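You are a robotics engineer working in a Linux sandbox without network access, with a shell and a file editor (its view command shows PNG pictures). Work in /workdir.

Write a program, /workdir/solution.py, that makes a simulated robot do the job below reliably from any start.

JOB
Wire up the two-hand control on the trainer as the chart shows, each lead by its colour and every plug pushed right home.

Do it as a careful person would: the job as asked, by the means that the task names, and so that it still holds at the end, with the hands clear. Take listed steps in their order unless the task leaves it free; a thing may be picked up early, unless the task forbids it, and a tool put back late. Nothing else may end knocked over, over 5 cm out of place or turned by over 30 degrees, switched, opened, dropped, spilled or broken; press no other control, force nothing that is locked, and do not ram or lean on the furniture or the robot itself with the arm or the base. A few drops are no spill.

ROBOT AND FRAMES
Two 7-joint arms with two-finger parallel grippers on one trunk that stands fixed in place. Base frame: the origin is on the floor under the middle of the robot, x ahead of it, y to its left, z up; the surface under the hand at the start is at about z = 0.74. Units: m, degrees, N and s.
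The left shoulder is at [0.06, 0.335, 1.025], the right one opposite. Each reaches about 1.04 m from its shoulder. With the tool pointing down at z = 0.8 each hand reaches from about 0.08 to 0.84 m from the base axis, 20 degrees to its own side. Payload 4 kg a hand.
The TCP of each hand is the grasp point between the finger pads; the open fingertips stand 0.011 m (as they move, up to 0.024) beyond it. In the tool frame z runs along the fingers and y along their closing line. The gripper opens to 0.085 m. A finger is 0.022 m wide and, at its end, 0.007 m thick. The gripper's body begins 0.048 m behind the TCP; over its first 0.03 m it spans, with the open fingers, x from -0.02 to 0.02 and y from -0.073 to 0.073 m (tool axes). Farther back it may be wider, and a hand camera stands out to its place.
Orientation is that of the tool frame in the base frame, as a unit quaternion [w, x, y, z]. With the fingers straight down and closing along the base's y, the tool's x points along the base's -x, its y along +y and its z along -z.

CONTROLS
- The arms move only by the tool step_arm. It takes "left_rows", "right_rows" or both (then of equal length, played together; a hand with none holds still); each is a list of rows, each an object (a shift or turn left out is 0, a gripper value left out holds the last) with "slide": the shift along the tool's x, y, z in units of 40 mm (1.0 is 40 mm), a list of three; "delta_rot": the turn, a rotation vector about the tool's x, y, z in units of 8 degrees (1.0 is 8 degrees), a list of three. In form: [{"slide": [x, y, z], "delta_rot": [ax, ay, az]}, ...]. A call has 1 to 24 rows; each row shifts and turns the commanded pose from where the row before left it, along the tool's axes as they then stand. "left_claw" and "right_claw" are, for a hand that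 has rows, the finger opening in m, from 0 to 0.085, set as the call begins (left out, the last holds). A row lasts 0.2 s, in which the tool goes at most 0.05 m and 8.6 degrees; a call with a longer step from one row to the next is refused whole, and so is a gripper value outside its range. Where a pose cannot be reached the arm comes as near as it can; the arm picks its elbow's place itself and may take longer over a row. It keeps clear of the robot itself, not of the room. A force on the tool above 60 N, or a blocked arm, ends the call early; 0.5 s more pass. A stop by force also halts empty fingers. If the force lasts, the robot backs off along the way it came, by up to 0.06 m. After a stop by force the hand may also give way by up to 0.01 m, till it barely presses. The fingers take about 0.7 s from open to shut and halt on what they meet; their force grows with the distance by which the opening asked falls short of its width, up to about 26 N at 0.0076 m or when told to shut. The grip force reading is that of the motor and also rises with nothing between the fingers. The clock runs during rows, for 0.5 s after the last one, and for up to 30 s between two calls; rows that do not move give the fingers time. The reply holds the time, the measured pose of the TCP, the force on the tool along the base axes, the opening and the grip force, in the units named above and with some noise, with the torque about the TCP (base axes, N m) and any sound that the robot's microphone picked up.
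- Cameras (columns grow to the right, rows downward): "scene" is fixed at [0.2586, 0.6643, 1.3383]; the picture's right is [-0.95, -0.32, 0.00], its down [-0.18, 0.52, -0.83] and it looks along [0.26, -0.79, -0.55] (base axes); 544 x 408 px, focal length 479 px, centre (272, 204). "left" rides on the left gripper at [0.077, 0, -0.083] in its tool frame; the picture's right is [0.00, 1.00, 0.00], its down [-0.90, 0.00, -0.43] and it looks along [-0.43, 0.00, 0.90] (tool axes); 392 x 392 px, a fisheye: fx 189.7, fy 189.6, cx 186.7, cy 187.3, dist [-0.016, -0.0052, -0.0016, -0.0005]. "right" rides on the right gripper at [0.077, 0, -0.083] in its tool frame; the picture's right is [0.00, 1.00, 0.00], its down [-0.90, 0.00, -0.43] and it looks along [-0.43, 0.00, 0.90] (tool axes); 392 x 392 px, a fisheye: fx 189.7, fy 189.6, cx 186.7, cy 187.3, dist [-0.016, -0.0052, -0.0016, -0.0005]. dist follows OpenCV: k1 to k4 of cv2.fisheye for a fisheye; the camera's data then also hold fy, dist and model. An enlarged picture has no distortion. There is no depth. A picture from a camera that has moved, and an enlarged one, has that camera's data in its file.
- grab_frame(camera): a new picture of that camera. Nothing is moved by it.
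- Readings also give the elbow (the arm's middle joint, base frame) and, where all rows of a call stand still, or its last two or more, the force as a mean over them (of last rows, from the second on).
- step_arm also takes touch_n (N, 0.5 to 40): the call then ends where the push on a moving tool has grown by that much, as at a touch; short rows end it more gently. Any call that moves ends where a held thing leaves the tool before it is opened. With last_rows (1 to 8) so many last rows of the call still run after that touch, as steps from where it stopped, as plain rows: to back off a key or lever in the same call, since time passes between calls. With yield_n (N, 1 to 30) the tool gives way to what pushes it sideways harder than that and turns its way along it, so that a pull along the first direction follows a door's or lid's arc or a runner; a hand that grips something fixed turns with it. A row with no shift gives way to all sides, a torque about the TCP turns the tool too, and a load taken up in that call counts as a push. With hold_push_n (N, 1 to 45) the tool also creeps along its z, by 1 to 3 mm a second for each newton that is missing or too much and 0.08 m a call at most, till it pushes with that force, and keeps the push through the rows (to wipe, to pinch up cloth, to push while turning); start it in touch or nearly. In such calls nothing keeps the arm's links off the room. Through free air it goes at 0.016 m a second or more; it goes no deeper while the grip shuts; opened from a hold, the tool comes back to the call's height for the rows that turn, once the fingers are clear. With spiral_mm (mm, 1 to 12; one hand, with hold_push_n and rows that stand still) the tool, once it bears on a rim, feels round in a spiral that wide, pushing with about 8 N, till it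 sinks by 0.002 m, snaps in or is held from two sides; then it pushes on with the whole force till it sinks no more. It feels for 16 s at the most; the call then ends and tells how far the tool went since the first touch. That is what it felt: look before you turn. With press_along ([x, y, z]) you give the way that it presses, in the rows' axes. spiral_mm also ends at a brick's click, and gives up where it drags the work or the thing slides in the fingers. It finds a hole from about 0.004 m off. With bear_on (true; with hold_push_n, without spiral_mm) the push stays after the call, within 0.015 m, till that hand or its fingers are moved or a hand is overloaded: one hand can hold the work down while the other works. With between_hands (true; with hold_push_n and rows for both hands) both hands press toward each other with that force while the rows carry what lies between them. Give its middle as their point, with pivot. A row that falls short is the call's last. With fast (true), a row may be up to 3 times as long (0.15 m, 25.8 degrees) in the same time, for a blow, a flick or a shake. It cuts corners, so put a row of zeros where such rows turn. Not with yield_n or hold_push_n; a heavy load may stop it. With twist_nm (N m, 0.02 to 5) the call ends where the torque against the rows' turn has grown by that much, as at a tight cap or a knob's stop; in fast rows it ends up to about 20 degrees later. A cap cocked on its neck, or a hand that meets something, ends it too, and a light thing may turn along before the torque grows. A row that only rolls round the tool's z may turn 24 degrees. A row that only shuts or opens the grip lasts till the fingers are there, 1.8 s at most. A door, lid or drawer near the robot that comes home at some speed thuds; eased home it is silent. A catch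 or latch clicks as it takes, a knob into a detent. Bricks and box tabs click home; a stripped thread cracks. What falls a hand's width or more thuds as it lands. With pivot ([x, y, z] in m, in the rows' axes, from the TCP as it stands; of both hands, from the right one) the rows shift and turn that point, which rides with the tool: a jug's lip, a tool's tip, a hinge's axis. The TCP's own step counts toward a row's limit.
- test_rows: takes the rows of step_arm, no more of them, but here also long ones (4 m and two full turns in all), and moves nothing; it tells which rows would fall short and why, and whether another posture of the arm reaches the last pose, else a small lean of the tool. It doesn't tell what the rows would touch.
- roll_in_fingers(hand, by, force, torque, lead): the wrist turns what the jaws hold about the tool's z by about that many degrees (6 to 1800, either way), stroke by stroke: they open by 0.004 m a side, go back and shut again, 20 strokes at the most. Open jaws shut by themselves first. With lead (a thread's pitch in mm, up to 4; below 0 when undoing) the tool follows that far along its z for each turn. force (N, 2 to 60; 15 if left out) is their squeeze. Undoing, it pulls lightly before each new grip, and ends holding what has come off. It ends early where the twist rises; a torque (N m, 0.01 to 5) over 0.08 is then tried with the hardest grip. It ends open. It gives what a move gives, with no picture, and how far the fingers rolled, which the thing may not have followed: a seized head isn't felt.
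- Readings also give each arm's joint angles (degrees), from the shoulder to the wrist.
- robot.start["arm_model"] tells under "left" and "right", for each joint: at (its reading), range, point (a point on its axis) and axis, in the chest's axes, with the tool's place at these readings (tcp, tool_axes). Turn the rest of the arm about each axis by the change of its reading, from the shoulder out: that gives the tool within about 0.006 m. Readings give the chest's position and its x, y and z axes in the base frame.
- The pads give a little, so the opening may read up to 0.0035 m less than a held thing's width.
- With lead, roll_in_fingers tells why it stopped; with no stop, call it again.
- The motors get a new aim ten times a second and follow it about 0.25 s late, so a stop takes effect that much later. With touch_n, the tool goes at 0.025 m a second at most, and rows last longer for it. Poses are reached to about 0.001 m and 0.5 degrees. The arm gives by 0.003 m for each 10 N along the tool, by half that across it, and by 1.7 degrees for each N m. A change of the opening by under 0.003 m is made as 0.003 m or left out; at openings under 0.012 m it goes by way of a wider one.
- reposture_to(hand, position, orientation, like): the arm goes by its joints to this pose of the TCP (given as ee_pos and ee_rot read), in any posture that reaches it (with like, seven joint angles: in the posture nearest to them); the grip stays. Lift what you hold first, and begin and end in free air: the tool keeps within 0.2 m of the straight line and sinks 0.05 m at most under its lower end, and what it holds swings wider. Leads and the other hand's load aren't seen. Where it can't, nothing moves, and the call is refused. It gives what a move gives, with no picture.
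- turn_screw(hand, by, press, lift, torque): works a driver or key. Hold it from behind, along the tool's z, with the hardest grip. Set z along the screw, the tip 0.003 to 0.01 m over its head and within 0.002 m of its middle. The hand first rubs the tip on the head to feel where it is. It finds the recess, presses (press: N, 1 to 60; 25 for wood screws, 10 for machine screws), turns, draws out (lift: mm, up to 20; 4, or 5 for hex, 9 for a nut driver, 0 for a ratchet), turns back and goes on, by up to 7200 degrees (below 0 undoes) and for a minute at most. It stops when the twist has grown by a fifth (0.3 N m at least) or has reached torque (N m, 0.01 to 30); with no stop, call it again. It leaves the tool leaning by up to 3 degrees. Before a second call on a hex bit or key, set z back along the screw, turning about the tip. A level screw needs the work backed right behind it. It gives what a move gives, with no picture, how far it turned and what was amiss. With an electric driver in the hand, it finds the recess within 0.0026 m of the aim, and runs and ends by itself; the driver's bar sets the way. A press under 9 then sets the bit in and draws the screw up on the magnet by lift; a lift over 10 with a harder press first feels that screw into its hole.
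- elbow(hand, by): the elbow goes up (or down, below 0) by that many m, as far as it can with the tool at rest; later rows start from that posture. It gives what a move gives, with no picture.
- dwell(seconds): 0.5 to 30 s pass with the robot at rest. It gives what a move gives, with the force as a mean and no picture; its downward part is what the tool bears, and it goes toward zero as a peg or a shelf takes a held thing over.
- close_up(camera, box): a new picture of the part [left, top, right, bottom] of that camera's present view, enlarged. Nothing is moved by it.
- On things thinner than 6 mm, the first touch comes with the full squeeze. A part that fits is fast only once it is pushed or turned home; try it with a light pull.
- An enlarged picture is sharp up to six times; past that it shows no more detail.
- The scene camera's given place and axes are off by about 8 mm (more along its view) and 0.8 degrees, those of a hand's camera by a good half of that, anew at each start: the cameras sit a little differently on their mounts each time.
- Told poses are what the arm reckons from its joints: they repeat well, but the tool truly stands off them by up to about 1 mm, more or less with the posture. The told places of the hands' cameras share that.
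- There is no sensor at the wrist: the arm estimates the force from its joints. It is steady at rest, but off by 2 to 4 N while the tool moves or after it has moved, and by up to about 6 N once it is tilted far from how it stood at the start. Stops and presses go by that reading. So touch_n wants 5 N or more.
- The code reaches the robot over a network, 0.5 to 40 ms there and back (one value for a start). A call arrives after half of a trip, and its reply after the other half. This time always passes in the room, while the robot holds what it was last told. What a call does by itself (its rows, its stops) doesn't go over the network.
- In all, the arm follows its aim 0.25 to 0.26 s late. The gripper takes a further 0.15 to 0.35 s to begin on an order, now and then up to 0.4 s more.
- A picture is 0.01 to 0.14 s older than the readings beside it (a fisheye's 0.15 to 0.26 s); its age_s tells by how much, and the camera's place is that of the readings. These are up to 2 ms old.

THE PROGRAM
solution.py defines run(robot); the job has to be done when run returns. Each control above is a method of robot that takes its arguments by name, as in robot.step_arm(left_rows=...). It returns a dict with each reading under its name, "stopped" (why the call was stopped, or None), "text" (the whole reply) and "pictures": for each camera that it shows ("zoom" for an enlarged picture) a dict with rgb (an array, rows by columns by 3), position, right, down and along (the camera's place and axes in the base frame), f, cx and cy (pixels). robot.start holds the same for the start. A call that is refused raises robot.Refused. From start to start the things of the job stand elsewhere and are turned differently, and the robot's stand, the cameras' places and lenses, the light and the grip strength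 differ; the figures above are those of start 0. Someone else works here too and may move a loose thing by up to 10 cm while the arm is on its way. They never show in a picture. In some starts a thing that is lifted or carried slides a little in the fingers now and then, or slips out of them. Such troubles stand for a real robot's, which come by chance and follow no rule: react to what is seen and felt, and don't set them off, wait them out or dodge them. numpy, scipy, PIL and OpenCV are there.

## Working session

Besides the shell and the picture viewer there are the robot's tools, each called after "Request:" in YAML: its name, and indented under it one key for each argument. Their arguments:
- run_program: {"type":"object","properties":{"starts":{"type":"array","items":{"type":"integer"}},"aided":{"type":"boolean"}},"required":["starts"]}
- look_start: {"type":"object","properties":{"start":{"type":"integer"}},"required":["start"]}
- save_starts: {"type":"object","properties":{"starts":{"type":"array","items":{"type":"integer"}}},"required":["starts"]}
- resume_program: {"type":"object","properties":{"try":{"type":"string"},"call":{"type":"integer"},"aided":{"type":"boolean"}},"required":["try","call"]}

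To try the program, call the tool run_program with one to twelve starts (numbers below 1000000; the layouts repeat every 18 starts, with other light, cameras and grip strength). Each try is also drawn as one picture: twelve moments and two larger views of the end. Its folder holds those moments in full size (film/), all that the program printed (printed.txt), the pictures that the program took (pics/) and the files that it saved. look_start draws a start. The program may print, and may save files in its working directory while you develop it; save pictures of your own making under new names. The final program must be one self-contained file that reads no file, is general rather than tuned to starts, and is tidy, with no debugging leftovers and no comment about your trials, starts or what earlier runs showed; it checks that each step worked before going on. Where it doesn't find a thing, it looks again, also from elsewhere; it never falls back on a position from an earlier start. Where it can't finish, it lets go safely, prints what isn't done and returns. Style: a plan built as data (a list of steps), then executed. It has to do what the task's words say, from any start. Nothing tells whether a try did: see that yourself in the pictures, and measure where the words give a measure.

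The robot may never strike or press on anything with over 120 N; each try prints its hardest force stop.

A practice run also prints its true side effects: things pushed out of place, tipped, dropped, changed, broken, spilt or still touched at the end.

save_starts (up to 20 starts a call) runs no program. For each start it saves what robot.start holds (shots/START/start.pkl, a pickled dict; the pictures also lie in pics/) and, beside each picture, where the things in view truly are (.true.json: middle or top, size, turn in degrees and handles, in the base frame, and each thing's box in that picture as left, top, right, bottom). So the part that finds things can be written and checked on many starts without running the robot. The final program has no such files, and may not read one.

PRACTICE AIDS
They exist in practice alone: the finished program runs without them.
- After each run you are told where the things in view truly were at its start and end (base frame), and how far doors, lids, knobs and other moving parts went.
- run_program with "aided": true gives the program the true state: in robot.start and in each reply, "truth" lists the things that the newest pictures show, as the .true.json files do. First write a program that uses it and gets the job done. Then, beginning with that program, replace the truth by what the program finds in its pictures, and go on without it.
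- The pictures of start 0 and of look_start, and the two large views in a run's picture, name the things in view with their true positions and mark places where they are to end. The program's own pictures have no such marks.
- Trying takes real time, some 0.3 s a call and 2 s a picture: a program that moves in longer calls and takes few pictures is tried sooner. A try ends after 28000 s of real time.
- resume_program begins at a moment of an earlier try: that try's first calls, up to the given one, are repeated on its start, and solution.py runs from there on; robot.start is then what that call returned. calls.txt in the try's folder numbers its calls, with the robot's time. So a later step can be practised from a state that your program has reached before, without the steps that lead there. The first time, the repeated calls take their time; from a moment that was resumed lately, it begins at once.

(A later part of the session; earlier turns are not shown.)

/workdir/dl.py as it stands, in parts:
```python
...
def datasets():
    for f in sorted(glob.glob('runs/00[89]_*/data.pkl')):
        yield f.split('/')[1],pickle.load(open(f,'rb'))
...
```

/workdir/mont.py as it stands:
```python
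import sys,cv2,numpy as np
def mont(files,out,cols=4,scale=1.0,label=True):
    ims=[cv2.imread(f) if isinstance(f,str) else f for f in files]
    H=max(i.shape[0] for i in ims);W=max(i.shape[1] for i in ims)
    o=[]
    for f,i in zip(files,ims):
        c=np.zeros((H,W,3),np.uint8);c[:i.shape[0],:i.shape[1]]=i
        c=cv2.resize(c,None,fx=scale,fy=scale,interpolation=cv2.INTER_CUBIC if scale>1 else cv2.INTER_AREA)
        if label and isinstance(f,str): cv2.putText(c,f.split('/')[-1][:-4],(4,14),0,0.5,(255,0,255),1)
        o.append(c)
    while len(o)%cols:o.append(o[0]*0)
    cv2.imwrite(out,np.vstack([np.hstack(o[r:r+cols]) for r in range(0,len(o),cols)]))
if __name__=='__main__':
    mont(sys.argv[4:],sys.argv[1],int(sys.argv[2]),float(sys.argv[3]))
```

```bash
cd /workdir && cat > t12.py <<'E'
exec(open('dl.py').read())
ims=[]
for n,D in datasets():
    d=[d for d in D['views'] if d['tag']=='chartz'][0]
    im=d['pic']['rgb'][::-1,::-1,::-1].copy();cv2.putText(im,n[4:],(4,14),0,0.5,(255,0,255),1);ims.append(im)
mont(ims,'v/m.png',4,1.0)
E
python3 t12.py; grep -h -A12 '"wiring chart"' shots/*/pics/000_scene.true.json | head -30
```

```text
{"time_s": 0.0, "things": [{"name": "red patch lead", "centre": [0.272, 0.313, 0.743], "corners": [[0.233, 0.303, 0.742], [0.296, 0.249, 0.746], [0.34, 0.316, 0.746], [0.26, 0.355, 0.742]], "top_z": 0.746, "box": [223, 338, 314, 400]}, {"name": "red patch plug", "centre": [0.317, 0.236, 0.746], "size": [0.013, 0.013, 0.054], "yaw": -123.0, "tilt": 90, "foot_top_z": [0.74, 0.753], "box": [269, 319, 290, 341]}, {"name": "red patch plug", "centre": [0.361, 0.302, 0.746], "size": [0.013, 0.013, 0.054], "yaw": -123.0, "tilt": 90, "foot_top_z": [0.74, 0.753], "box": [209, 332, 227, 355]}, {"name": "black patch lead", "centre": [0.262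, 0.042, 0.742], "corners": [[0.206, -0.029, 0.74], [0.275, -0.079, 0.746], [0.37, 0.096, 0.746], [0.29, 0.127, 0.742]], "top_z": 0.746, "box": [298, 256, 430, 306]}, {"name": "black patch plug", "centre": [0.392, 0.085, 0.746], "size": [0.013, 0.013, 0.054], "yaw": -118.0, "tilt": 90, "foot_top_z": [0.74, 0.753], "box": [281, 268, 301, 283]}, {"name": "black patch plug", "centre": [0.297, -0.091, 0.746], "size": [0.013, 0.013, 0.054], "yaw": -118.0, "tilt": 90, "foot_top_z": [0.74, 0.753], "box": [382, 246, 404, 259]}, {"name": "yellow patch lead", "centre": [0.397, -0.335, 0.743], "corners": [[0.358, -0.323, 0.742], [0.38, -0.374, 0.742], [0.464, -0.346, 0.746], [0.43, -0.274, 0.746]], "top_z": 0.746, "box": [364, 202, 411, 217]}, {"name": "yellow patch plug", "centre": [0.487, -0.336, 0.746], "size": [0.013, 0.013, 0.054], "yaw": -64.0, "tilt": 90, "foot_top_z": [0.74, 0.753], "box": [340, 199, 364, 206]}, {"name": "yellow patch plug", "centre": [0.453, -0.263, 0.746], "size": [0.013, 0.013, 0.054], "yaw": -64.0, "tilt": 90, "foot_top_z": [0.74, 0.753], "box": [339, 209, 365, 216]}, {"name": "blue patch lead", "centre": [0.309, -0.132, 0.743], "corners": [[0.267, -0.134, 0.742], [0.288, -0.168, 0.742], [0.366, -0.135, 0.746], [0.348, -0.078, 0.746]], "top_z": 0.746, "box": [362, 236, 421, 252]}, {"name": "blue patch plug", "centre": [0.39, -0.128, 0.746], "size": [0.013, 0.013, 0.054], "yaw": -73.0, "tilt": 90, "foot_top_z": [0.74, 0.753], "box": [337, 231, 366, 241]}, {"name": "blue patch plug", "centre": [0.372, -0.071, 0.746], "size": [0.013, 0.013, 0.054], "yaw": -73.0, "tilt": 90, "foot_top_z": [0.74, 0.753], "box": [331, 242, 362, 252]}, {"name": "left trainer key", "centre": [0.525, 0.128, 0.822], "moves": "slides", "axis": [0.0, 0.0, -1.0], "now": -0.0, "shut_open":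 [0.0, 0.004], "box": [196, 217, 209, 225]}, {"name": "right trainer key", "centre": [0.525, -0.167, 0.822], "moves": "slides", "axis": [0.0, 0.0, -1.0], "now": -0.0, "shut_open": [0.0, 0.004], "box": [293, 179, 304, 185]}, {"name": "wiring chart", "centre": [0.708, -0.016, 0.873], "size": [0.42, 0.193, 0.265], "yaw": -104.0, "tilt": 0, "foot_top_z": [0.74, 1.005], "box": [47, 83, 278, 269]}]}
--
{"time_s": 0.0, "things": [{"name": "red patch lead", "centre": [0.36, 0.292, 0.743], "corners": [[0.32, 0.309, 0.742], [0.34, 0.257, 0.742], [0.426, 0.272, 0.746], [0.4, 0.347, 0.746]], "top_z": 0.746, "box": [148, 178, 203, 200]}, {"name": "red patch plug", "centre": [0.449, 0.28, 0.746], "size": [0.013, 0.013, 0.054], "yaw": -71.0, "tilt": 90, "foot_top_z": [0.74, 0.753], "box": [201, 180, 222, 190]}, {"name": "red patch plug", "centre": [0.424, 0.355, 0.746], "size": [0.013, 0.013, 0.054], "yaw": -71.0, "tilt": 90, "foot_top_z": [0.74, 0.753], "box": [179, 171, 199, 180]}, {"name": "black patch lead", "centre": [0.265, 0.113, 0.742], "corners": [[0.222, 0.035, 0.742], [0.298, -0.004, 0.746], [0.364, 0.185, 0.746], [0.28, 0.202, 0.742]], "top_z": 0.746, "box": [125, 208, 186, 265]}, {"name": "black patch plug", "centre": [0.387, 0.176, 0.746], "size": [0.013, 0.013, 0.054], "yaw": -109.0, "tilt": 90, "foot_top_z": [0.74, 0.753], "box": [186, 204, 214, 212]}, {"name": "black patch plug", "centre": [0.321, -0.013, 0.746], "size": [0.013, 0.013, 0.054], "yaw": -109.0, "tilt": 90, "foot_top_z": [0.74, 0.753], "box": [183, 253, 217, 264]}, {"name": "yellow patch lead", "centre": [0.406, -0.26, 0.743], "corners": [[0.366, -0.274, 0.742], [0.443, -0.318, 0.746], [0.473, -0.244, 0.746], [0.389, -0.223, 0.742]], "top_z": 0.746, "box": [290, 308, 371, 352]}, {"name": "yellow patch plug",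 "centre": [0.466, -0.327, 0.746], "size": [0.013, 0.013, 0.054], "yaw": -112.0, "tilt": 90, "foot_top_z": [0.74, 0.753], "box": [371, 338, 414, 352]}, {"name": "yellow patch plug", "centre": [0.496, -0.253, 0.746], "size": [0.013, 0.013, 0.054], "yaw": -112.0, "tilt": 90, "foot_top_z": [0.74, 0.753], "box": [358, 302, 397, 315]}, {"name": "blue patch lead", "centre": [0.345, -0.027, 0.745], "corners": [[0.305, -0.054, 0.747], [0.315, -0.069, 0.752], [0.402, 0.016, 0.746], [0.39, 0.021, 0.746]], "top_z": 0.752, "box": [197, 240, 238, 274]}, {"name": "blue patch plug", "centre": [0.395, -0.049, 0.746], "size": [0.013, 0.013, 0.054], "yaw": -119.0, "tilt": 90, "foot_top_z": [0.74, 0.753], "box": [233, 253, 267, 264]}, {"name": "blue patch plug", "centre": [0.424, 0.004, 0.746], "size": [0.013, 0.013, 0.054], "yaw": -119.0, "tilt": 90, "foot_top_z": [0.74, 0.753], "box": [238, 236, 270, 246]}, {"name": "right trainer key", "centre": [0.525, -0.118, 0.822], "moves": "slides", "axis": [0.0, 0.0, -1.0], "now": -0.0, "shut_open": [0.0, 0.004], "box": [338, 212, 352, 222]}, {"name": "left trainer key", "centre": [0.525, 0.177, 0.822], "moves": "slides", "axis": [0.0, 0.0, -1.0], "now": -0.0, "shut_open": [0.0, 0.004], "box": [259, 157, 270, 163]}, {"name": "wiring chart", "centre": [0.741, 0.066, 0.873], "size": [0.42, 0.193, 0.265], "yaw": -86.0, "tilt": 0, "foot_top_z": [0.74, 1.005], "box": [291, 50, 512, 255]}]}
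--
{"time_s": 0.0, "things": [{"name": "red patch lead", "centre": [0.403, 0.3, 0.743], "corners": [[0.368, 0.279, 0.742], [0.45, 0.25, 0.746], [0.465, 0.328, 0.746], [0.376, 0.334, 0.742]], "top_z": 0.746, "box": [109, 194, 162, 216]}, {"name": "red patch plug", "centre": [0.474, 0.245, 0.746], "size": [0.013, 0.013, 0.054], "yaw": -101.0, "tilt": 90, "foot_top_z": [0.74, 0.753], "box": [161, 202, 188, 212]}, {"name": "red patch plug", "centre": [0.489, 0.323, 0.746], "size": [0.013, 0.013, 0.054], "yaw": -101.0, "tilt": 90, "foot_top_z": [0.74, 0.753], "box": [154, 189, 180, 198]}, {"name": "black patch lead", "centre": [0.355, 0.086, 0.743], "corners": [[0.327, 0.001, 0.742], [0.408, -0.024, 0.746], [0.439, 0.174, 0.746], [0.354, 0.175, 0.742]], "top_z": 0.746, "box": [123, 223, 202, 284]}, {"name": "black patch plug", "centre": [0.464, 0.17, 0.746], "size": [0.013, 0.013, 0.054], "yaw": -99.0, "tilt": 90, "foot_top_z": [0.74, 0.753], "box": [171, 216, 200, 227]}, {"name": "black patch plug", "centre": [0.433, -0.028, 0.746], "size": [0.013, 0.013, 0.054], "yaw": -99.0, "tilt": 90, "foot_top_z": [0.74, 0.753], "box": [202, 263, 235, 277]}, {"name": "yellow patch lead", "centre": [0.374, -0.235, 0.743], "corners": [[0.336, -0.254, 0.742], [0.418, -0.289, 0.746], [0.439, -0.212, 0.746], [0.353, -0.201, 0.742]], "top_z": 0.746, "box": [218, 326, 305, 379]}, {"name": "yellow patch plug", "centre": [0.442, -0.295, 0.746], "size": [0.013, 0.013, 0.054], "yaw": -106.0, "tilt": 90, "foot_top_z": [0.74, 0.753], "box": [304, 353, 346, 370]}, {"name": "yellow patch plug", "centre": [0.463, -0.218, 0.746], "size": [0.013, 0.013, 0.054], "yaw": -106.0, "tilt": 90, "foot_top_z": [0.74, 0.753], "box": [284, 317, 323, 332]}, {"name": "blue patch lead", "centre": [0.336, -0.123, 0.743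], "corners": [[0.296, -0.109, 0.742], [0.306, -0.148, 0.742], [0.394, -0.146, 0.746], [0.386, -0.087, 0.746]], "top_z": 0.746, "box": [153, 294, 232, 337]}, {"name": "blue patch plug", "centre": [0.419, -0.143, 0.746], "size": [0.013, 0.013, 0.054], "yaw": -83.0, "tilt": 90, "foot_top_z": [0.74, 0.753], "box": [231, 299, 262, 316]}, {"name": "blue patch plug", "centre": [0.411, -0.084, 0.746], "size": [0.013, 0.013, 0.054], "yaw": -83.0, "tilt": 90, "foot_top_z": [0.74, 0.753], "box": [207, 282, 238, 298]}, {"name": "left trainer key", "centre": [0.575, 0.178, 0.822], "moves": "slides", "axis": [0.0, 0.0, -1.0], "now": -0.0, "shut_open": [0.0, 0.004], "box": [230, 169, 241, 176]}, {"name": "right trainer key", "centre": [0.575, -0.117, 0.822], "moves": "slides", "axis": [0.0, 0.0, -1.0], "now": -0.0, "shut_open": [0.0, 0.004], "box": [321, 223, 335, 232]}, {"name": "wiring chart", "centre": [0.721, -0.079, 0.873], "size": [0.42, 0.193, 0.265], "yaw": -88.0, "tilt": 0, "foot_top_z": [0.74, 1.005], "box": [277, 73, 535, 319]}]}
--
{"time_s": 0.0, "things": [{"name": "red patch lead", "centre": [0.268, 0.298, 0.743], "corners": [[0.234, 0.324, 0.742], [0.244, 0.266, 0.742], [0.327, 0.262, 0.746], [0.321, 0.342, 0.746]], "top_z": 0.746, "box": [187, 324, 259, 386]}, {"name": "red patch plug", "centre": [0.352, 0.264, 0.746], "size": [0.013, 0.013, 0.054], "yaw": -85.0, "tilt": 90, "foot_top_z": [0.74, 0.753], "box": [179, 313, 210, 328]}, {"name": "red patch plug", "centre": [0.346, 0.344, 0.746], "size": [0.013, 0.013, 0.054], "yaw": -85.0, "tilt": 90, "foot_top_z": [0.74, 0.753], "box": [155, 357, 188, 373]}, {"name": "black patch lead", "centre": [0.311, 0.054, 0.743], "corners": [[0.275, 0.136, 0.742], [0.317, -0.036, 0.742], [0.402, -0.027, 0.746], [0.355, 0.167, 0.746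]], "top_z": 0.746, "box": [222, 192, 292, 282]}, {"name": "black patch plug", "centre": [0.379, 0.173, 0.746], "size": [0.013, 0.013, 0.054], "yaw": -76.0, "tilt": 90, "foot_top_z": [0.74, 0.753], "box": [192, 267, 223, 279]}, {"name": "black patch plug", "centre": [0.426, -0.021, 0.746], "size": [0.013, 0.013, 0.054], "yaw": -76.0, "tilt": 90, "foot_top_z": [0.74, 0.753], "box": [221, 187, 247, 196]}, {"name": "yellow patch lead", "centre": [0.408, -0.228, 0.743], "corners": [[0.366, -0.237, 0.742], [0.437, -0.29, 0.746], [0.476, -0.22, 0.746], [0.395, -0.19, 0.742]], "top_z": 0.746, "box": [255, 127, 282, 147]}, {"name": "yellow patch plug", "centre": [0.459, -0.302, 0.746], "size": [0.013, 0.013, 0.054], "yaw": -119.0, "tilt": 90, "foot_top_z": [0.74, 0.753]}, {"name": "yellow patch plug", "centre": [0.498, -0.233, 0.746], "size": [0.013, 0.013, 0.054], "yaw": -119.0, "tilt": 90, "foot_top_z": [0.74, 0.753], "box": [247, 116, 256, 129]}, {"name": "blue patch lead", "centre": [0.324, -0.136, 0.743], "corners": [[0.284, -0.12, 0.742], [0.293, -0.159, 0.742], [0.381, -0.161, 0.746], [0.376, -0.101, 0.746]], "top_z": 0.746}, {"name": "blue patch plug", "centre": [0.406, -0.159, 0.746], "size": [0.013, 0.013, 0.054], "yaw": -85.0, "tilt": 90, "foot_top_z": [0.74, 0.753], "box": [260, 147, 284, 157]}, {"name": "blue patch plug", "centre": [0.401, -0.099, 0.746], "size": [0.013, 0.013, 0.054], "yaw": -85.0, "tilt": 90, "foot_top_z": [0.74, 0.753], "box": [250, 165, 275, 176]}, {"name": "left trainer key", "centre": [0.525, 0.178, 0.822], "moves": "slides", "axis": [0.0, 0.0, -1.0], "now": -0.0, "shut_open": [0.0, 0.004], "box": [119, 214, 132, 225]}, {"name": "right trainer key", "centre": [0.525, -0.117, 0.822], "moves": "slides", "axis": [0.0, 0.0, -1.0], "now": -0.0, "shut_open":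 [0.0, 0.004], "box": [205, 116, 215, 125]}, {"name": "wiring chart", "centre": [0.676, 0.007, 0.873], "size": [0.42, 0.193, 0.265], "yaw": -94.0, "tilt": 0, "foot_top_z": [0.74, 1.005], "box": [0, 22, 207, 255]}]}
--
{"time_s": 0.0, "things": [{"name": "red patch lead", "centre": [0.281, 0.239, 0.742], "corners": [[0.246, 0.219, 0.739], [0.327, 0.189, 0.746], [0.344, 0.267, 0.747], [0.255, 0.274, 0.74]], "top_z": 0.747, "box": [93, 243, 148, 264]}, {"name": "red patch plug", "centre": [0.352, 0.183, 0.746], "size": [0.013, 0.013, 0.054], "yaw": -102.0, "tilt": 90, "foot_top_z": [0.74, 0.753], "box": [147, 250, 176, 259]}, {"name": "red patch plug", "centre": [0.368, 0.262, 0.746], "size": [0.013, 0.013, 0.054], "yaw": -102.0, "tilt": 90, "foot_top_z": [0.74, 0.753], "box": [143, 239, 170, 247]}, {"name": "black patch lead", "centre": [0.329, 0.06, 0.743], "corners": [[0.305, -0.027, 0.742], [0.388, -0.046, 0.746], [0.407, 0.153, 0.746], [0.322, 0.149, 0.742]], "top_z": 0.746, "box": [149, 254, 235, 301]}, {"name": "black patch plug", "centre": [0.432, 0.15, 0.746], "size": [0.013, 0.013, 0.054], "yaw": -96.0, "tilt": 90, "foot_top_z": [0.74, 0.753], "box": [195, 248, 222, 258]}, {"name": "black patch plug", "centre": [0.413, -0.049, 0.746], "size": [0.013, 0.013, 0.054], "yaw": -96.0, "tilt": 90, "foot_top_z": [0.74, 0.753], "box": [234, 282, 266, 294]}, {"name": "yellow patch lead", "centre": [0.413, -0.297, 0.743], "corners": [[0.375, -0.283, 0.742], [0.394, -0.335, 0.742], [0.48, -0.313, 0.746], [0.45, -0.239, 0.746]], "top_z": 0.746, "box": [314, 327, 400, 376]}, {"name": "yellow patch plug", "centre": [0.503, -0.304, 0.746], "size": [0.013, 0.013, 0.054], "yaw": -68.0, "tilt": 90, "foot_top_z": [0.74, 0.753], "box": [397, 329, 417, 348]}, {"name": "yellow patch plug",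 "centre": [0.473, -0.23, 0.746], "size": [0.013, 0.013, 0.054], "yaw": -68.0, "tilt": 90, "foot_top_z": [0.74, 0.753], "box": [341, 314, 363, 331]}, {"name": "blue patch lead", "centre": [0.308, -0.139, 0.743], "corners": [[0.274, -0.158, 0.742], [0.36, -0.172, 0.746], [0.364, -0.112, 0.746], [0.271, -0.117, 0.742]], "top_z": 0.746, "box": [180, 307, 259, 339]}, {"name": "blue patch plug", "centre": [0.385, -0.174, 0.746], "size": [0.013, 0.013, 0.054], "yaw": -93.0, "tilt": 90, "foot_top_z": [0.74, 0.753], "box": [258, 313, 294, 328]}, {"name": "blue patch plug", "centre": [0.389, -0.114, 0.746], "size": [0.013, 0.013, 0.054], "yaw": -93.0, "tilt": 90, "foot_top_z": [0.74, 0.753], "box": [240, 298, 274, 312]}, {"name": "right trainer key", "centre": [0.575, -0.167, 0.822], "moves": "slides", "axis": [0.0, 0.0, -1.0], "now": -0.0, "shut_open": [0.0, 0.004], "box": [374, 242, 389, 249]}, {"name": "left trainer key", "centre": [0.575, 0.128, 0.822], "moves": "slides", "axis": [0.0, 0.0, -1.0], "now": -0.0, "shut_open": [0.0, 0.004], "box": [274, 205, 285, 210]}, {"name": "wiring chart", "centre": [0.768, -0.062, 0.873], "size": [0.42, 0.193, 0.265], "yaw": -82.0, "tilt": 0, "foot_top_z": [0.74, 1.005], "box": [315, 110, 544, 305]}]}
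--
{"time_s": 0.0, "things": [{"name": "red patch lead", "centre": [0.419, 0.246, 0.743], "corners": [[0.381, 0.268, 0.742], [0.395, 0.214, 0.742], [0.482, 0.219, 0.746], [0.465, 0.297, 0.746]], "top_z": 0.746, "box": [159, 215, 208, 231]}, {"name": "red patch plug", "centre": [0.506, 0.225, 0.746], "size": [0.013, 0.013, 0.054], "yaw": -78.0, "tilt": 90, "foot_top_z": [0.74, 0.753], "box": [207, 217, 217, 224]}, {"name": "red patch plug", "centre": [0.489, 0.303, 0.746], "size": [0.013, 0.013, 0.054], "yaw": -78.0, "tilt": 90, "foot_top_z": [0.74, 0.753], "box": [188, 210, 207, 217]}, {"name": "black patch lead", "centre": [0.254, -0.077, 0.742], "corners": [[0.205, -0.002, 0.74], [0.276, -0.164, 0.742], [0.358, -0.141, 0.746], [0.278, 0.042, 0.746]], "top_z": 0.746, "box": [105, 261, 220, 309]}, {"name": "black patch plug", "centre": [0.301, 0.052, 0.746], "size": [0.013, 0.013, 0.054], "yaw": -66.0, "tilt": 90, "foot_top_z": [0.74, 0.753], "box": [140, 252, 163, 263]}, {"name": "black patch plug", "centre": [0.381, -0.131, 0.746], "size": [0.013, 0.013, 0.054], "yaw": -66.0, "tilt": 90, "foot_top_z": [0.74, 0.753], "box": [218, 277, 241, 291]}, {"name": "yellow patch lead", "centre": [0.259, -0.351, 0.743], "corners": [[0.229, -0.324, 0.742], [0.227, -0.38, 0.742], [0.315, -0.391, 0.746], [0.315, -0.311, 0.746]], "top_z": 0.746, "box": [176, 342, 271, 398]}, {"name": "yellow patch plug", "centre": [0.34, -0.391, 0.746], "size": [0.013, 0.013, 0.054], "yaw": -90.0, "tilt": 90, "foot_top_z": [0.74, 0.753], "box": [269, 359, 309, 379]}, {"name": "yellow patch plug", "centre": [0.34, -0.311, 0.746], "size": [0.013, 0.013, 0.054], "yaw": -90.0, "tilt": 90, "foot_top_z": [0.74, 0.753], "box": [239, 330, 277, 347]}, {"name": "blue patch lead", "centre": [0.318, -0.255, 0.743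], "corners": [[0.277, -0.243, 0.742], [0.289, -0.281, 0.742], [0.377, -0.275, 0.746], [0.366, -0.216, 0.746]], "top_z": 0.746, "box": [194, 305, 270, 342]}, {"name": "blue patch plug", "centre": [0.402, -0.271, 0.746], "size": [0.013, 0.013, 0.054], "yaw": -80.0, "tilt": 90, "foot_top_z": [0.74, 0.753], "box": [269, 307, 298, 324]}, {"name": "blue patch plug", "centre": [0.391, -0.212, 0.746], "size": [0.013, 0.013, 0.054], "yaw": -80.0, "tilt": 90, "foot_top_z": [0.74, 0.753], "box": [243, 294, 272, 309]}, {"name": "left trainer key", "centre": [0.525, 0.078, 0.822], "moves": "slides", "axis": [0.0, 0.0, -1.0], "now": -0.0, "shut_open": [0.0, 0.004], "box": [246, 199, 256, 204]}, {"name": "right trainer key", "centre": [0.525, -0.217, 0.822], "moves": "slides", "axis": [0.0, 0.0, -1.0], "now": -0.0, "shut_open": [0.0, 0.004], "box": [327, 237, 340, 245]}, {"name": "wiring chart", "centre": [0.745, -0.159, 0.873], "size": [0.42, 0.193, 0.265], "yaw": -102.0, "tilt": 0, "foot_top_z": [0.74, 1.005], "box": [319, 110, 529, 308]}]}
--
{"time_s": 0.0, "things": [{"name": "red patch lead", "centre": [0.471, 0.255, 0.743], "corners": [[0.431, 0.273, 0.742], [0.451, 0.221, 0.742], [0.536, 0.235, 0.746], [0.511, 0.311, 0.746]], "top_z": 0.746, "box": [167, 313, 232, 358]}, {"name": "red patch plug", "centre": [0.56, 0.243, 0.746], "size": [0.013, 0.013, 0.054], "yaw": -71.0, "tilt": 90, "foot_top_z": [0.74, 0.753], "box": [141, 308, 175, 319]}, {"name": "red patch plug", "centre": [0.535, 0.319, 0.746], "size": [0.013, 0.013, 0.054], "yaw": -71.0, "tilt": 90, "foot_top_z": [0.74, 0.753], "box": [131, 349, 168, 361]}, {"name": "black patch lead", "centre": [0.331, 0.074, 0.743], "corners": [[0.313, -0.014, 0.742], [0.397, -0.029, 0.747], [0.404, 0.171, 0.746], [0.319, 0.163, 0.742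]], "top_z": 0.747, "box": [264, 230, 343, 317]}, {"name": "black patch plug", "centre": [0.429, 0.17, 0.746], "size": [0.013, 0.013, 0.054], "yaw": -92.0, "tilt": 90, "foot_top_z": [0.74, 0.753], "box": [234, 294, 265, 308]}, {"name": "black patch plug", "centre": [0.421, -0.03, 0.747], "size": [0.013, 0.013, 0.054], "yaw": -93.0, "tilt": 89, "foot_top_z": [0.74, 0.754], "box": [274, 223, 300, 234]}, {"name": "yellow patch lead", "centre": [0.325, -0.284, 0.743], "corners": [[0.285, -0.278, 0.742], [0.314, -0.325, 0.742], [0.394, -0.286, 0.746], [0.35, -0.219, 0.746]], "top_z": 0.746, "box": [331, 161, 377, 183]}, {"name": "yellow patch plug", "centre": [0.415, -0.272, 0.746], "size": [0.013, 0.013, 0.054], "yaw": -56.0, "tilt": 90, "foot_top_z": [0.74, 0.753], "box": [308, 161, 331, 170]}, {"name": "yellow patch plug", "centre": [0.37, -0.206, 0.746], "size": [0.013, 0.013, 0.054], "yaw": -56.0, "tilt": 90, "foot_top_z": [0.74, 0.753], "box": [320, 180, 344, 189]}, {"name": "blue patch lead", "centre": [0.41, -0.048, 0.743], "corners": [[0.374, -0.062, 0.742], [0.457, -0.089, 0.746], [0.469, -0.029, 0.746], [0.377, -0.022, 0.742]], "top_z": 0.746, "box": [264, 207, 316, 239]}, {"name": "blue patch plug", "centre": [0.482, -0.094, 0.746], "size": [0.013, 0.013, 0.054], "yaw": -102.0, "tilt": 90, "foot_top_z": [0.74, 0.753], "box": [257, 199, 279, 210]}, {"name": "blue patch plug", "centre": [0.494, -0.035, 0.746], "size": [0.013, 0.013, 0.054], "yaw": -103.0, "tilt": 90, "foot_top_z": [0.74, 0.753], "box": [242, 214, 265, 226]}, {"name": "left trainer key", "centre": [0.575, 0.128, 0.822], "moves": "slides", "axis": [0.0, 0.0, -1.0], "now": -0.0, "shut_open": [0.0, 0.004], "box": [170, 227, 182, 238]}, {"name": "right trainer key", "centre": [0.575, -0.167, 0.822], "moves":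 "slides", "axis": [0.0, 0.0, -1.0], "now": -0.0, "shut_open": [0.0, 0.004], "box": [232, 144, 242, 152]}, {"name": "wiring chart", "centre": [0.739, 0.113, 0.873], "size": [0.42, 0.193, 0.265], "yaw": -100.0, "tilt": 0, "foot_top_z": [0.74, 1.005], "box": [0, 67, 201, 341]}]}
--
{"time_s": 0.0, "things": [{"name": "red patch lead", "centre": [0.251, 0.248, 0.743], "corners": [[0.212, 0.239, 0.741], [0.274, 0.183, 0.746], [0.32, 0.249, 0.746], [0.241, 0.29, 0.742]], "top_z": 0.746, "box": [133, 329, 180, 386]}, {"name": "red patch plug", "centre": [0.295, 0.169, 0.746], "size": [0.013, 0.013, 0.054], "yaw": -124.0, "tilt": 90, "foot_top_z": [0.74, 0.753], "box": [171, 304, 180, 330]}, {"name": "red patch plug", "centre": [0.34, 0.235, 0.746], "size": [0.013, 0.013, 0.054], "yaw": -125.0, "tilt": 90, "foot_top_z": [0.74, 0.753], "box": [130, 317, 138, 338]}, {"name": "black patch lead", "centre": [0.267, -0.013, 0.742], "corners": [[0.219, 0.063, 0.741], [0.286, -0.101, 0.742], [0.369, -0.08, 0.746], [0.293, 0.106, 0.746]], "top_z": 0.746, "box": [201, 223, 275, 308]}, {"name": "black patch plug", "centre": [0.316, 0.115, 0.746], "size": [0.013, 0.013, 0.054], "yaw": -68.0, "tilt": 90, "foot_top_z": [0.74, 0.753], "box": [178, 286, 202, 298]}, {"name": "black patch plug", "centre": [0.392, -0.07, 0.746], "size": [0.013, 0.013, 0.054], "yaw": -68.0, "tilt": 90, "foot_top_z": [0.74, 0.753], "box": [220, 215, 242, 225]}, {"name": "yellow patch lead", "centre": [0.311, -0.309, 0.743], "corners": [[0.28, -0.283, 0.742], [0.28, -0.338, 0.742], [0.368, -0.347, 0.746], [0.366, -0.267, 0.746]], "top_z": 0.746, "box": [295, 164, 341, 197]}, {"name": "yellow patch plug", "centre": [0.393, -0.346, 0.746], "size": [0.013, 0.013, 0.054], "yaw": -88.0, "tilt": 90, "foot_top_z": [0.74, 0.753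], "box": [299, 154, 316, 165]}, {"name": "yellow patch plug", "centre": [0.391, -0.266, 0.746], "size": [0.013, 0.013, 0.054], "yaw": -88.0, "tilt": 90, "foot_top_z": [0.74, 0.753], "box": [279, 170, 297, 182]}, {"name": "blue patch lead", "centre": [0.282, -0.223, 0.743], "corners": [[0.239, -0.216, 0.742], [0.256, -0.253, 0.742], [0.342, -0.236, 0.746], [0.324, -0.179, 0.746]], "top_z": 0.746, "box": [284, 192, 328, 222]}, {"name": "blue patch plug", "centre": [0.366, -0.228, 0.746], "size": [0.013, 0.013, 0.054], "yaw": -73.0, "tilt": 90, "foot_top_z": [0.74, 0.753], "box": [275, 184, 295, 194]}, {"name": "blue patch plug", "centre": [0.348, -0.171, 0.746], "size": [0.013, 0.013, 0.054], "yaw": -73.0, "tilt": 90, "foot_top_z": [0.74, 0.753], "box": [264, 201, 285, 211]}, {"name": "left trainer key", "centre": [0.525, 0.078, 0.822], "moves": "slides", "axis": [0.0, 0.0, -1.0], "now": -0.0, "shut_open": [0.0, 0.004], "box": [130, 199, 140, 208]}, {"name": "right trainer key", "centre": [0.525, -0.217, 0.822], "moves": "slides", "axis": [0.0, 0.0, -1.0], "now": -0.0, "shut_open": [0.0, 0.004], "box": [230, 134, 239, 141]}, {"name": "wiring chart", "centre": [0.741, -0.087, 0.873], "size": [0.42, 0.193, 0.265], "yaw": -71.0, "tilt": 0, "foot_top_z": [0.74, 1.005], "box": [32, 12, 214, 210]}]}
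--
{"time_s": 0.0, "things": [{"name": "red patch lead", "centre": [0.495, 0.216, 0.743], "corners": [[0.457, 0.237, 0.742], [0.472, 0.184, 0.742], [0.558, 0.19, 0.746], [0.54, 0.268, 0.746]], "top_z": 0.746, "box": [212, 233, 267, 254]}, {"name": "red patch plug", "centre": [0.582, 0.195, 0.746], "size": [0.013, 0.013, 0.054], "yaw": -77.0, "tilt": 90, "foot_top_z": [0.74, 0.753], "box": [266, 236, 286, 246]}, {"name": "red patch plug", "centre": [0.565, 0.273, 0.746], "size": [0.013, 0.013, 0.054], "yaw": -77.0, "tilt": 90, "foot_top_z": [0.74, 0.753], "box": [243, 227, 262, 236]}, {"name": "black patch lead", "centre": [0.412, 0.026, 0.743], "corners": [[0.382, -0.058, 0.742], [0.463, -0.085, 0.746], [0.499, 0.112, 0.746], [0.413, 0.116, 0.742]], "top_z": 0.746, "box": [212, 259, 292, 313]}, {"name": "black patch plug", "centre": [0.523, 0.108, 0.746], "size": [0.013, 0.013, 0.054], "yaw": -100.0, "tilt": 90, "foot_top_z": [0.74, 0.753], "box": [257, 254, 284, 264]}, {"name": "black patch plug", "centre": [0.488, -0.089, 0.746], "size": [0.013, 0.013, 0.054], "yaw": -100.0, "tilt": 90, "foot_top_z": [0.74, 0.753], "box": [292, 296, 324, 309]}, {"name": "yellow patch lead", "centre": [0.356, -0.239, 0.743], "corners": [[0.327, -0.212, 0.742], [0.324, -0.267, 0.742], [0.412, -0.279, 0.746], [0.413, -0.199, 0.747]], "top_z": 0.747, "box": [247, 344, 336, 395]}, {"name": "yellow patch plug", "centre": [0.437, -0.279, 0.746], "size": [0.013, 0.013, 0.054], "yaw": -90.0, "tilt": 90, "foot_top_z": [0.74, 0.753], "box": [334, 361, 371, 379]}, {"name": "yellow patch plug", "centre": [0.438, -0.199, 0.747], "size": [0.013, 0.013, 0.054], "yaw": -90.0, "tilt": 90, "foot_top_z": [0.74, 0.753], "box": [301, 333, 335, 349]}, {"name": "blue patch lead", "centre": [0.446, -0.23, 0.743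], "corners": [[0.409, -0.213, 0.742], [0.49, -0.284, 0.746], [0.494, -0.224, 0.746], [0.43, -0.188, 0.742]], "top_z": 0.746, "box": [301, 338, 389, 367]}, {"name": "blue patch plug", "centre": [0.515, -0.286, 0.746], "size": [0.013, 0.013, 0.054], "yaw": -93.0, "tilt": 90, "foot_top_z": [0.74, 0.753], "box": [387, 349, 422, 366]}, {"name": "blue patch plug", "centre": [0.519, -0.226, 0.746], "size": [0.013, 0.013, 0.054], "yaw": -93.0, "tilt": 90, "foot_top_z": [0.74, 0.753], "box": [361, 328, 394, 344]}, {"name": "left trainer key", "centre": [0.625, 0.078, 0.822], "moves": "slides", "axis": [0.0, 0.0, -1.0], "now": -0.0, "shut_open": [0.0, 0.004], "box": [319, 215, 330, 221]}, {"name": "right trainer key", "centre": [0.625, -0.217, 0.822], "moves": "slides", "axis": [0.0, 0.0, -1.0], "now": -0.0, "shut_open": [0.0, 0.004], "box": [428, 265, 443, 274]}, {"name": "wiring chart", "centre": [0.854, -0.048, 0.873], "size": [0.42, 0.193, 0.265], "yaw": -93.0, "tilt": 0, "foot_top_z": [0.74, 1.005], "box": [358, 111, 544, 313]}]}
--
{"time_s": 0.0, "things": [{"name": "red patch lead", "centre": [0.382, 0.307, 0.743], "corners": [[0.34, 0.317, 0.742], [0.373, 0.268, 0.742], [0.451, 0.299, 0.746], [0.412, 0.369, 0.746]], "top_z": 0.746, "box": [175, 325, 247, 365]}, {"name": "red patch plug", "centre": [0.473, 0.311, 0.746], "size": [0.013, 0.013, 0.054], "yaw": -61.0, "tilt": 90, "foot_top_z": [0.74, 0.753], "box": [135, 322, 175, 336]}, {"name": "red patch plug", "centre": [0.434, 0.381, 0.746], "size": [0.013, 0.013, 0.054], "yaw": -61.0, "tilt": 90, "foot_top_z": [0.74, 0.753], "box": [131, 357, 175, 373]}, {"name": "black patch lead", "centre": [0.208, 0.071, 0.742], "corners": [[0.176, -0.013, 0.742], [0.257, -0.041, 0.746], [0.296, 0.155, 0.746], [0.211, 0.161, 0.742]],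 "top_z": 0.746, "box": [309, 248, 403, 313]}, {"name": "black patch plug", "centre": [0.32, 0.151, 0.746], "size": [0.013, 0.013, 0.054], "yaw": -101.0, "tilt": 90, "foot_top_z": [0.74, 0.753], "box": [279, 286, 310, 300]}, {"name": "black patch plug", "centre": [0.281, -0.046, 0.746], "size": [0.013, 0.013, 0.054], "yaw": -101.0, "tilt": 90, "foot_top_z": [0.74, 0.753], "box": [332, 240, 360, 251]}, {"name": "yellow patch lead", "centre": [0.34, -0.306, 0.743], "corners": [[0.303, -0.289, 0.742], [0.317, -0.342, 0.742], [0.405, -0.328, 0.746], [0.382, -0.252, 0.746]], "top_z": 0.746, "box": [321, 188, 364, 204]}, {"name": "yellow patch plug", "centre": [0.428, -0.321, 0.746], "size": [0.013, 0.013, 0.054], "yaw": -73.0, "tilt": 90, "foot_top_z": [0.74, 0.753], "box": [299, 186, 321, 192]}, {"name": "yellow patch plug", "centre": [0.406, -0.244, 0.746], "size": [0.013, 0.013, 0.054], "yaw": -73.0, "tilt": 90, "foot_top_z": [0.74, 0.753], "box": [298, 197, 322, 205]}, {"name": "blue patch lead", "centre": [0.297, -0.098, 0.743], "corners": [[0.254, -0.097, 0.742], [0.277, -0.131, 0.742], [0.359, -0.1, 0.746], [0.332, -0.047, 0.746]], "top_z": 0.746, "box": [314, 227, 367, 242]}, {"name": "blue patch plug", "centre": [0.381, -0.089, 0.746], "size": [0.013, 0.013, 0.054], "yaw": -63.0, "tilt": 90, "foot_top_z": [0.74, 0.753], "box": [287, 224, 314, 233]}, {"name": "blue patch plug", "centre": [0.355, -0.035, 0.746], "size": [0.013, 0.013, 0.054], "yaw": -63.0, "tilt": 90, "foot_top_z": [0.74, 0.753], "box": [292, 237, 320, 246]}, {"name": "right trainer key", "centre": [0.475, -0.118, 0.822], "moves": "slides", "axis": [0.0, 0.0, -1.0], "now": -0.0, "shut_open": [0.0, 0.004], "box": [256, 180, 267, 186]}, {"name": "left trainer key", "centre": [0.475, 0.177, 0.822], "moves":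 "slides", "axis": [0.0, 0.0, -1.0], "now": -0.0, "shut_open": [0.0, 0.004], "box": [188, 236, 202, 245]}, {"name": "wiring chart", "centre": [0.631, -0.021, 0.873], "size": [0.42, 0.193, 0.265], "yaw": -93.0, "tilt": 0, "foot_top_z": [0.74, 1.005], "box": [59, 79, 251, 284]}]}
```

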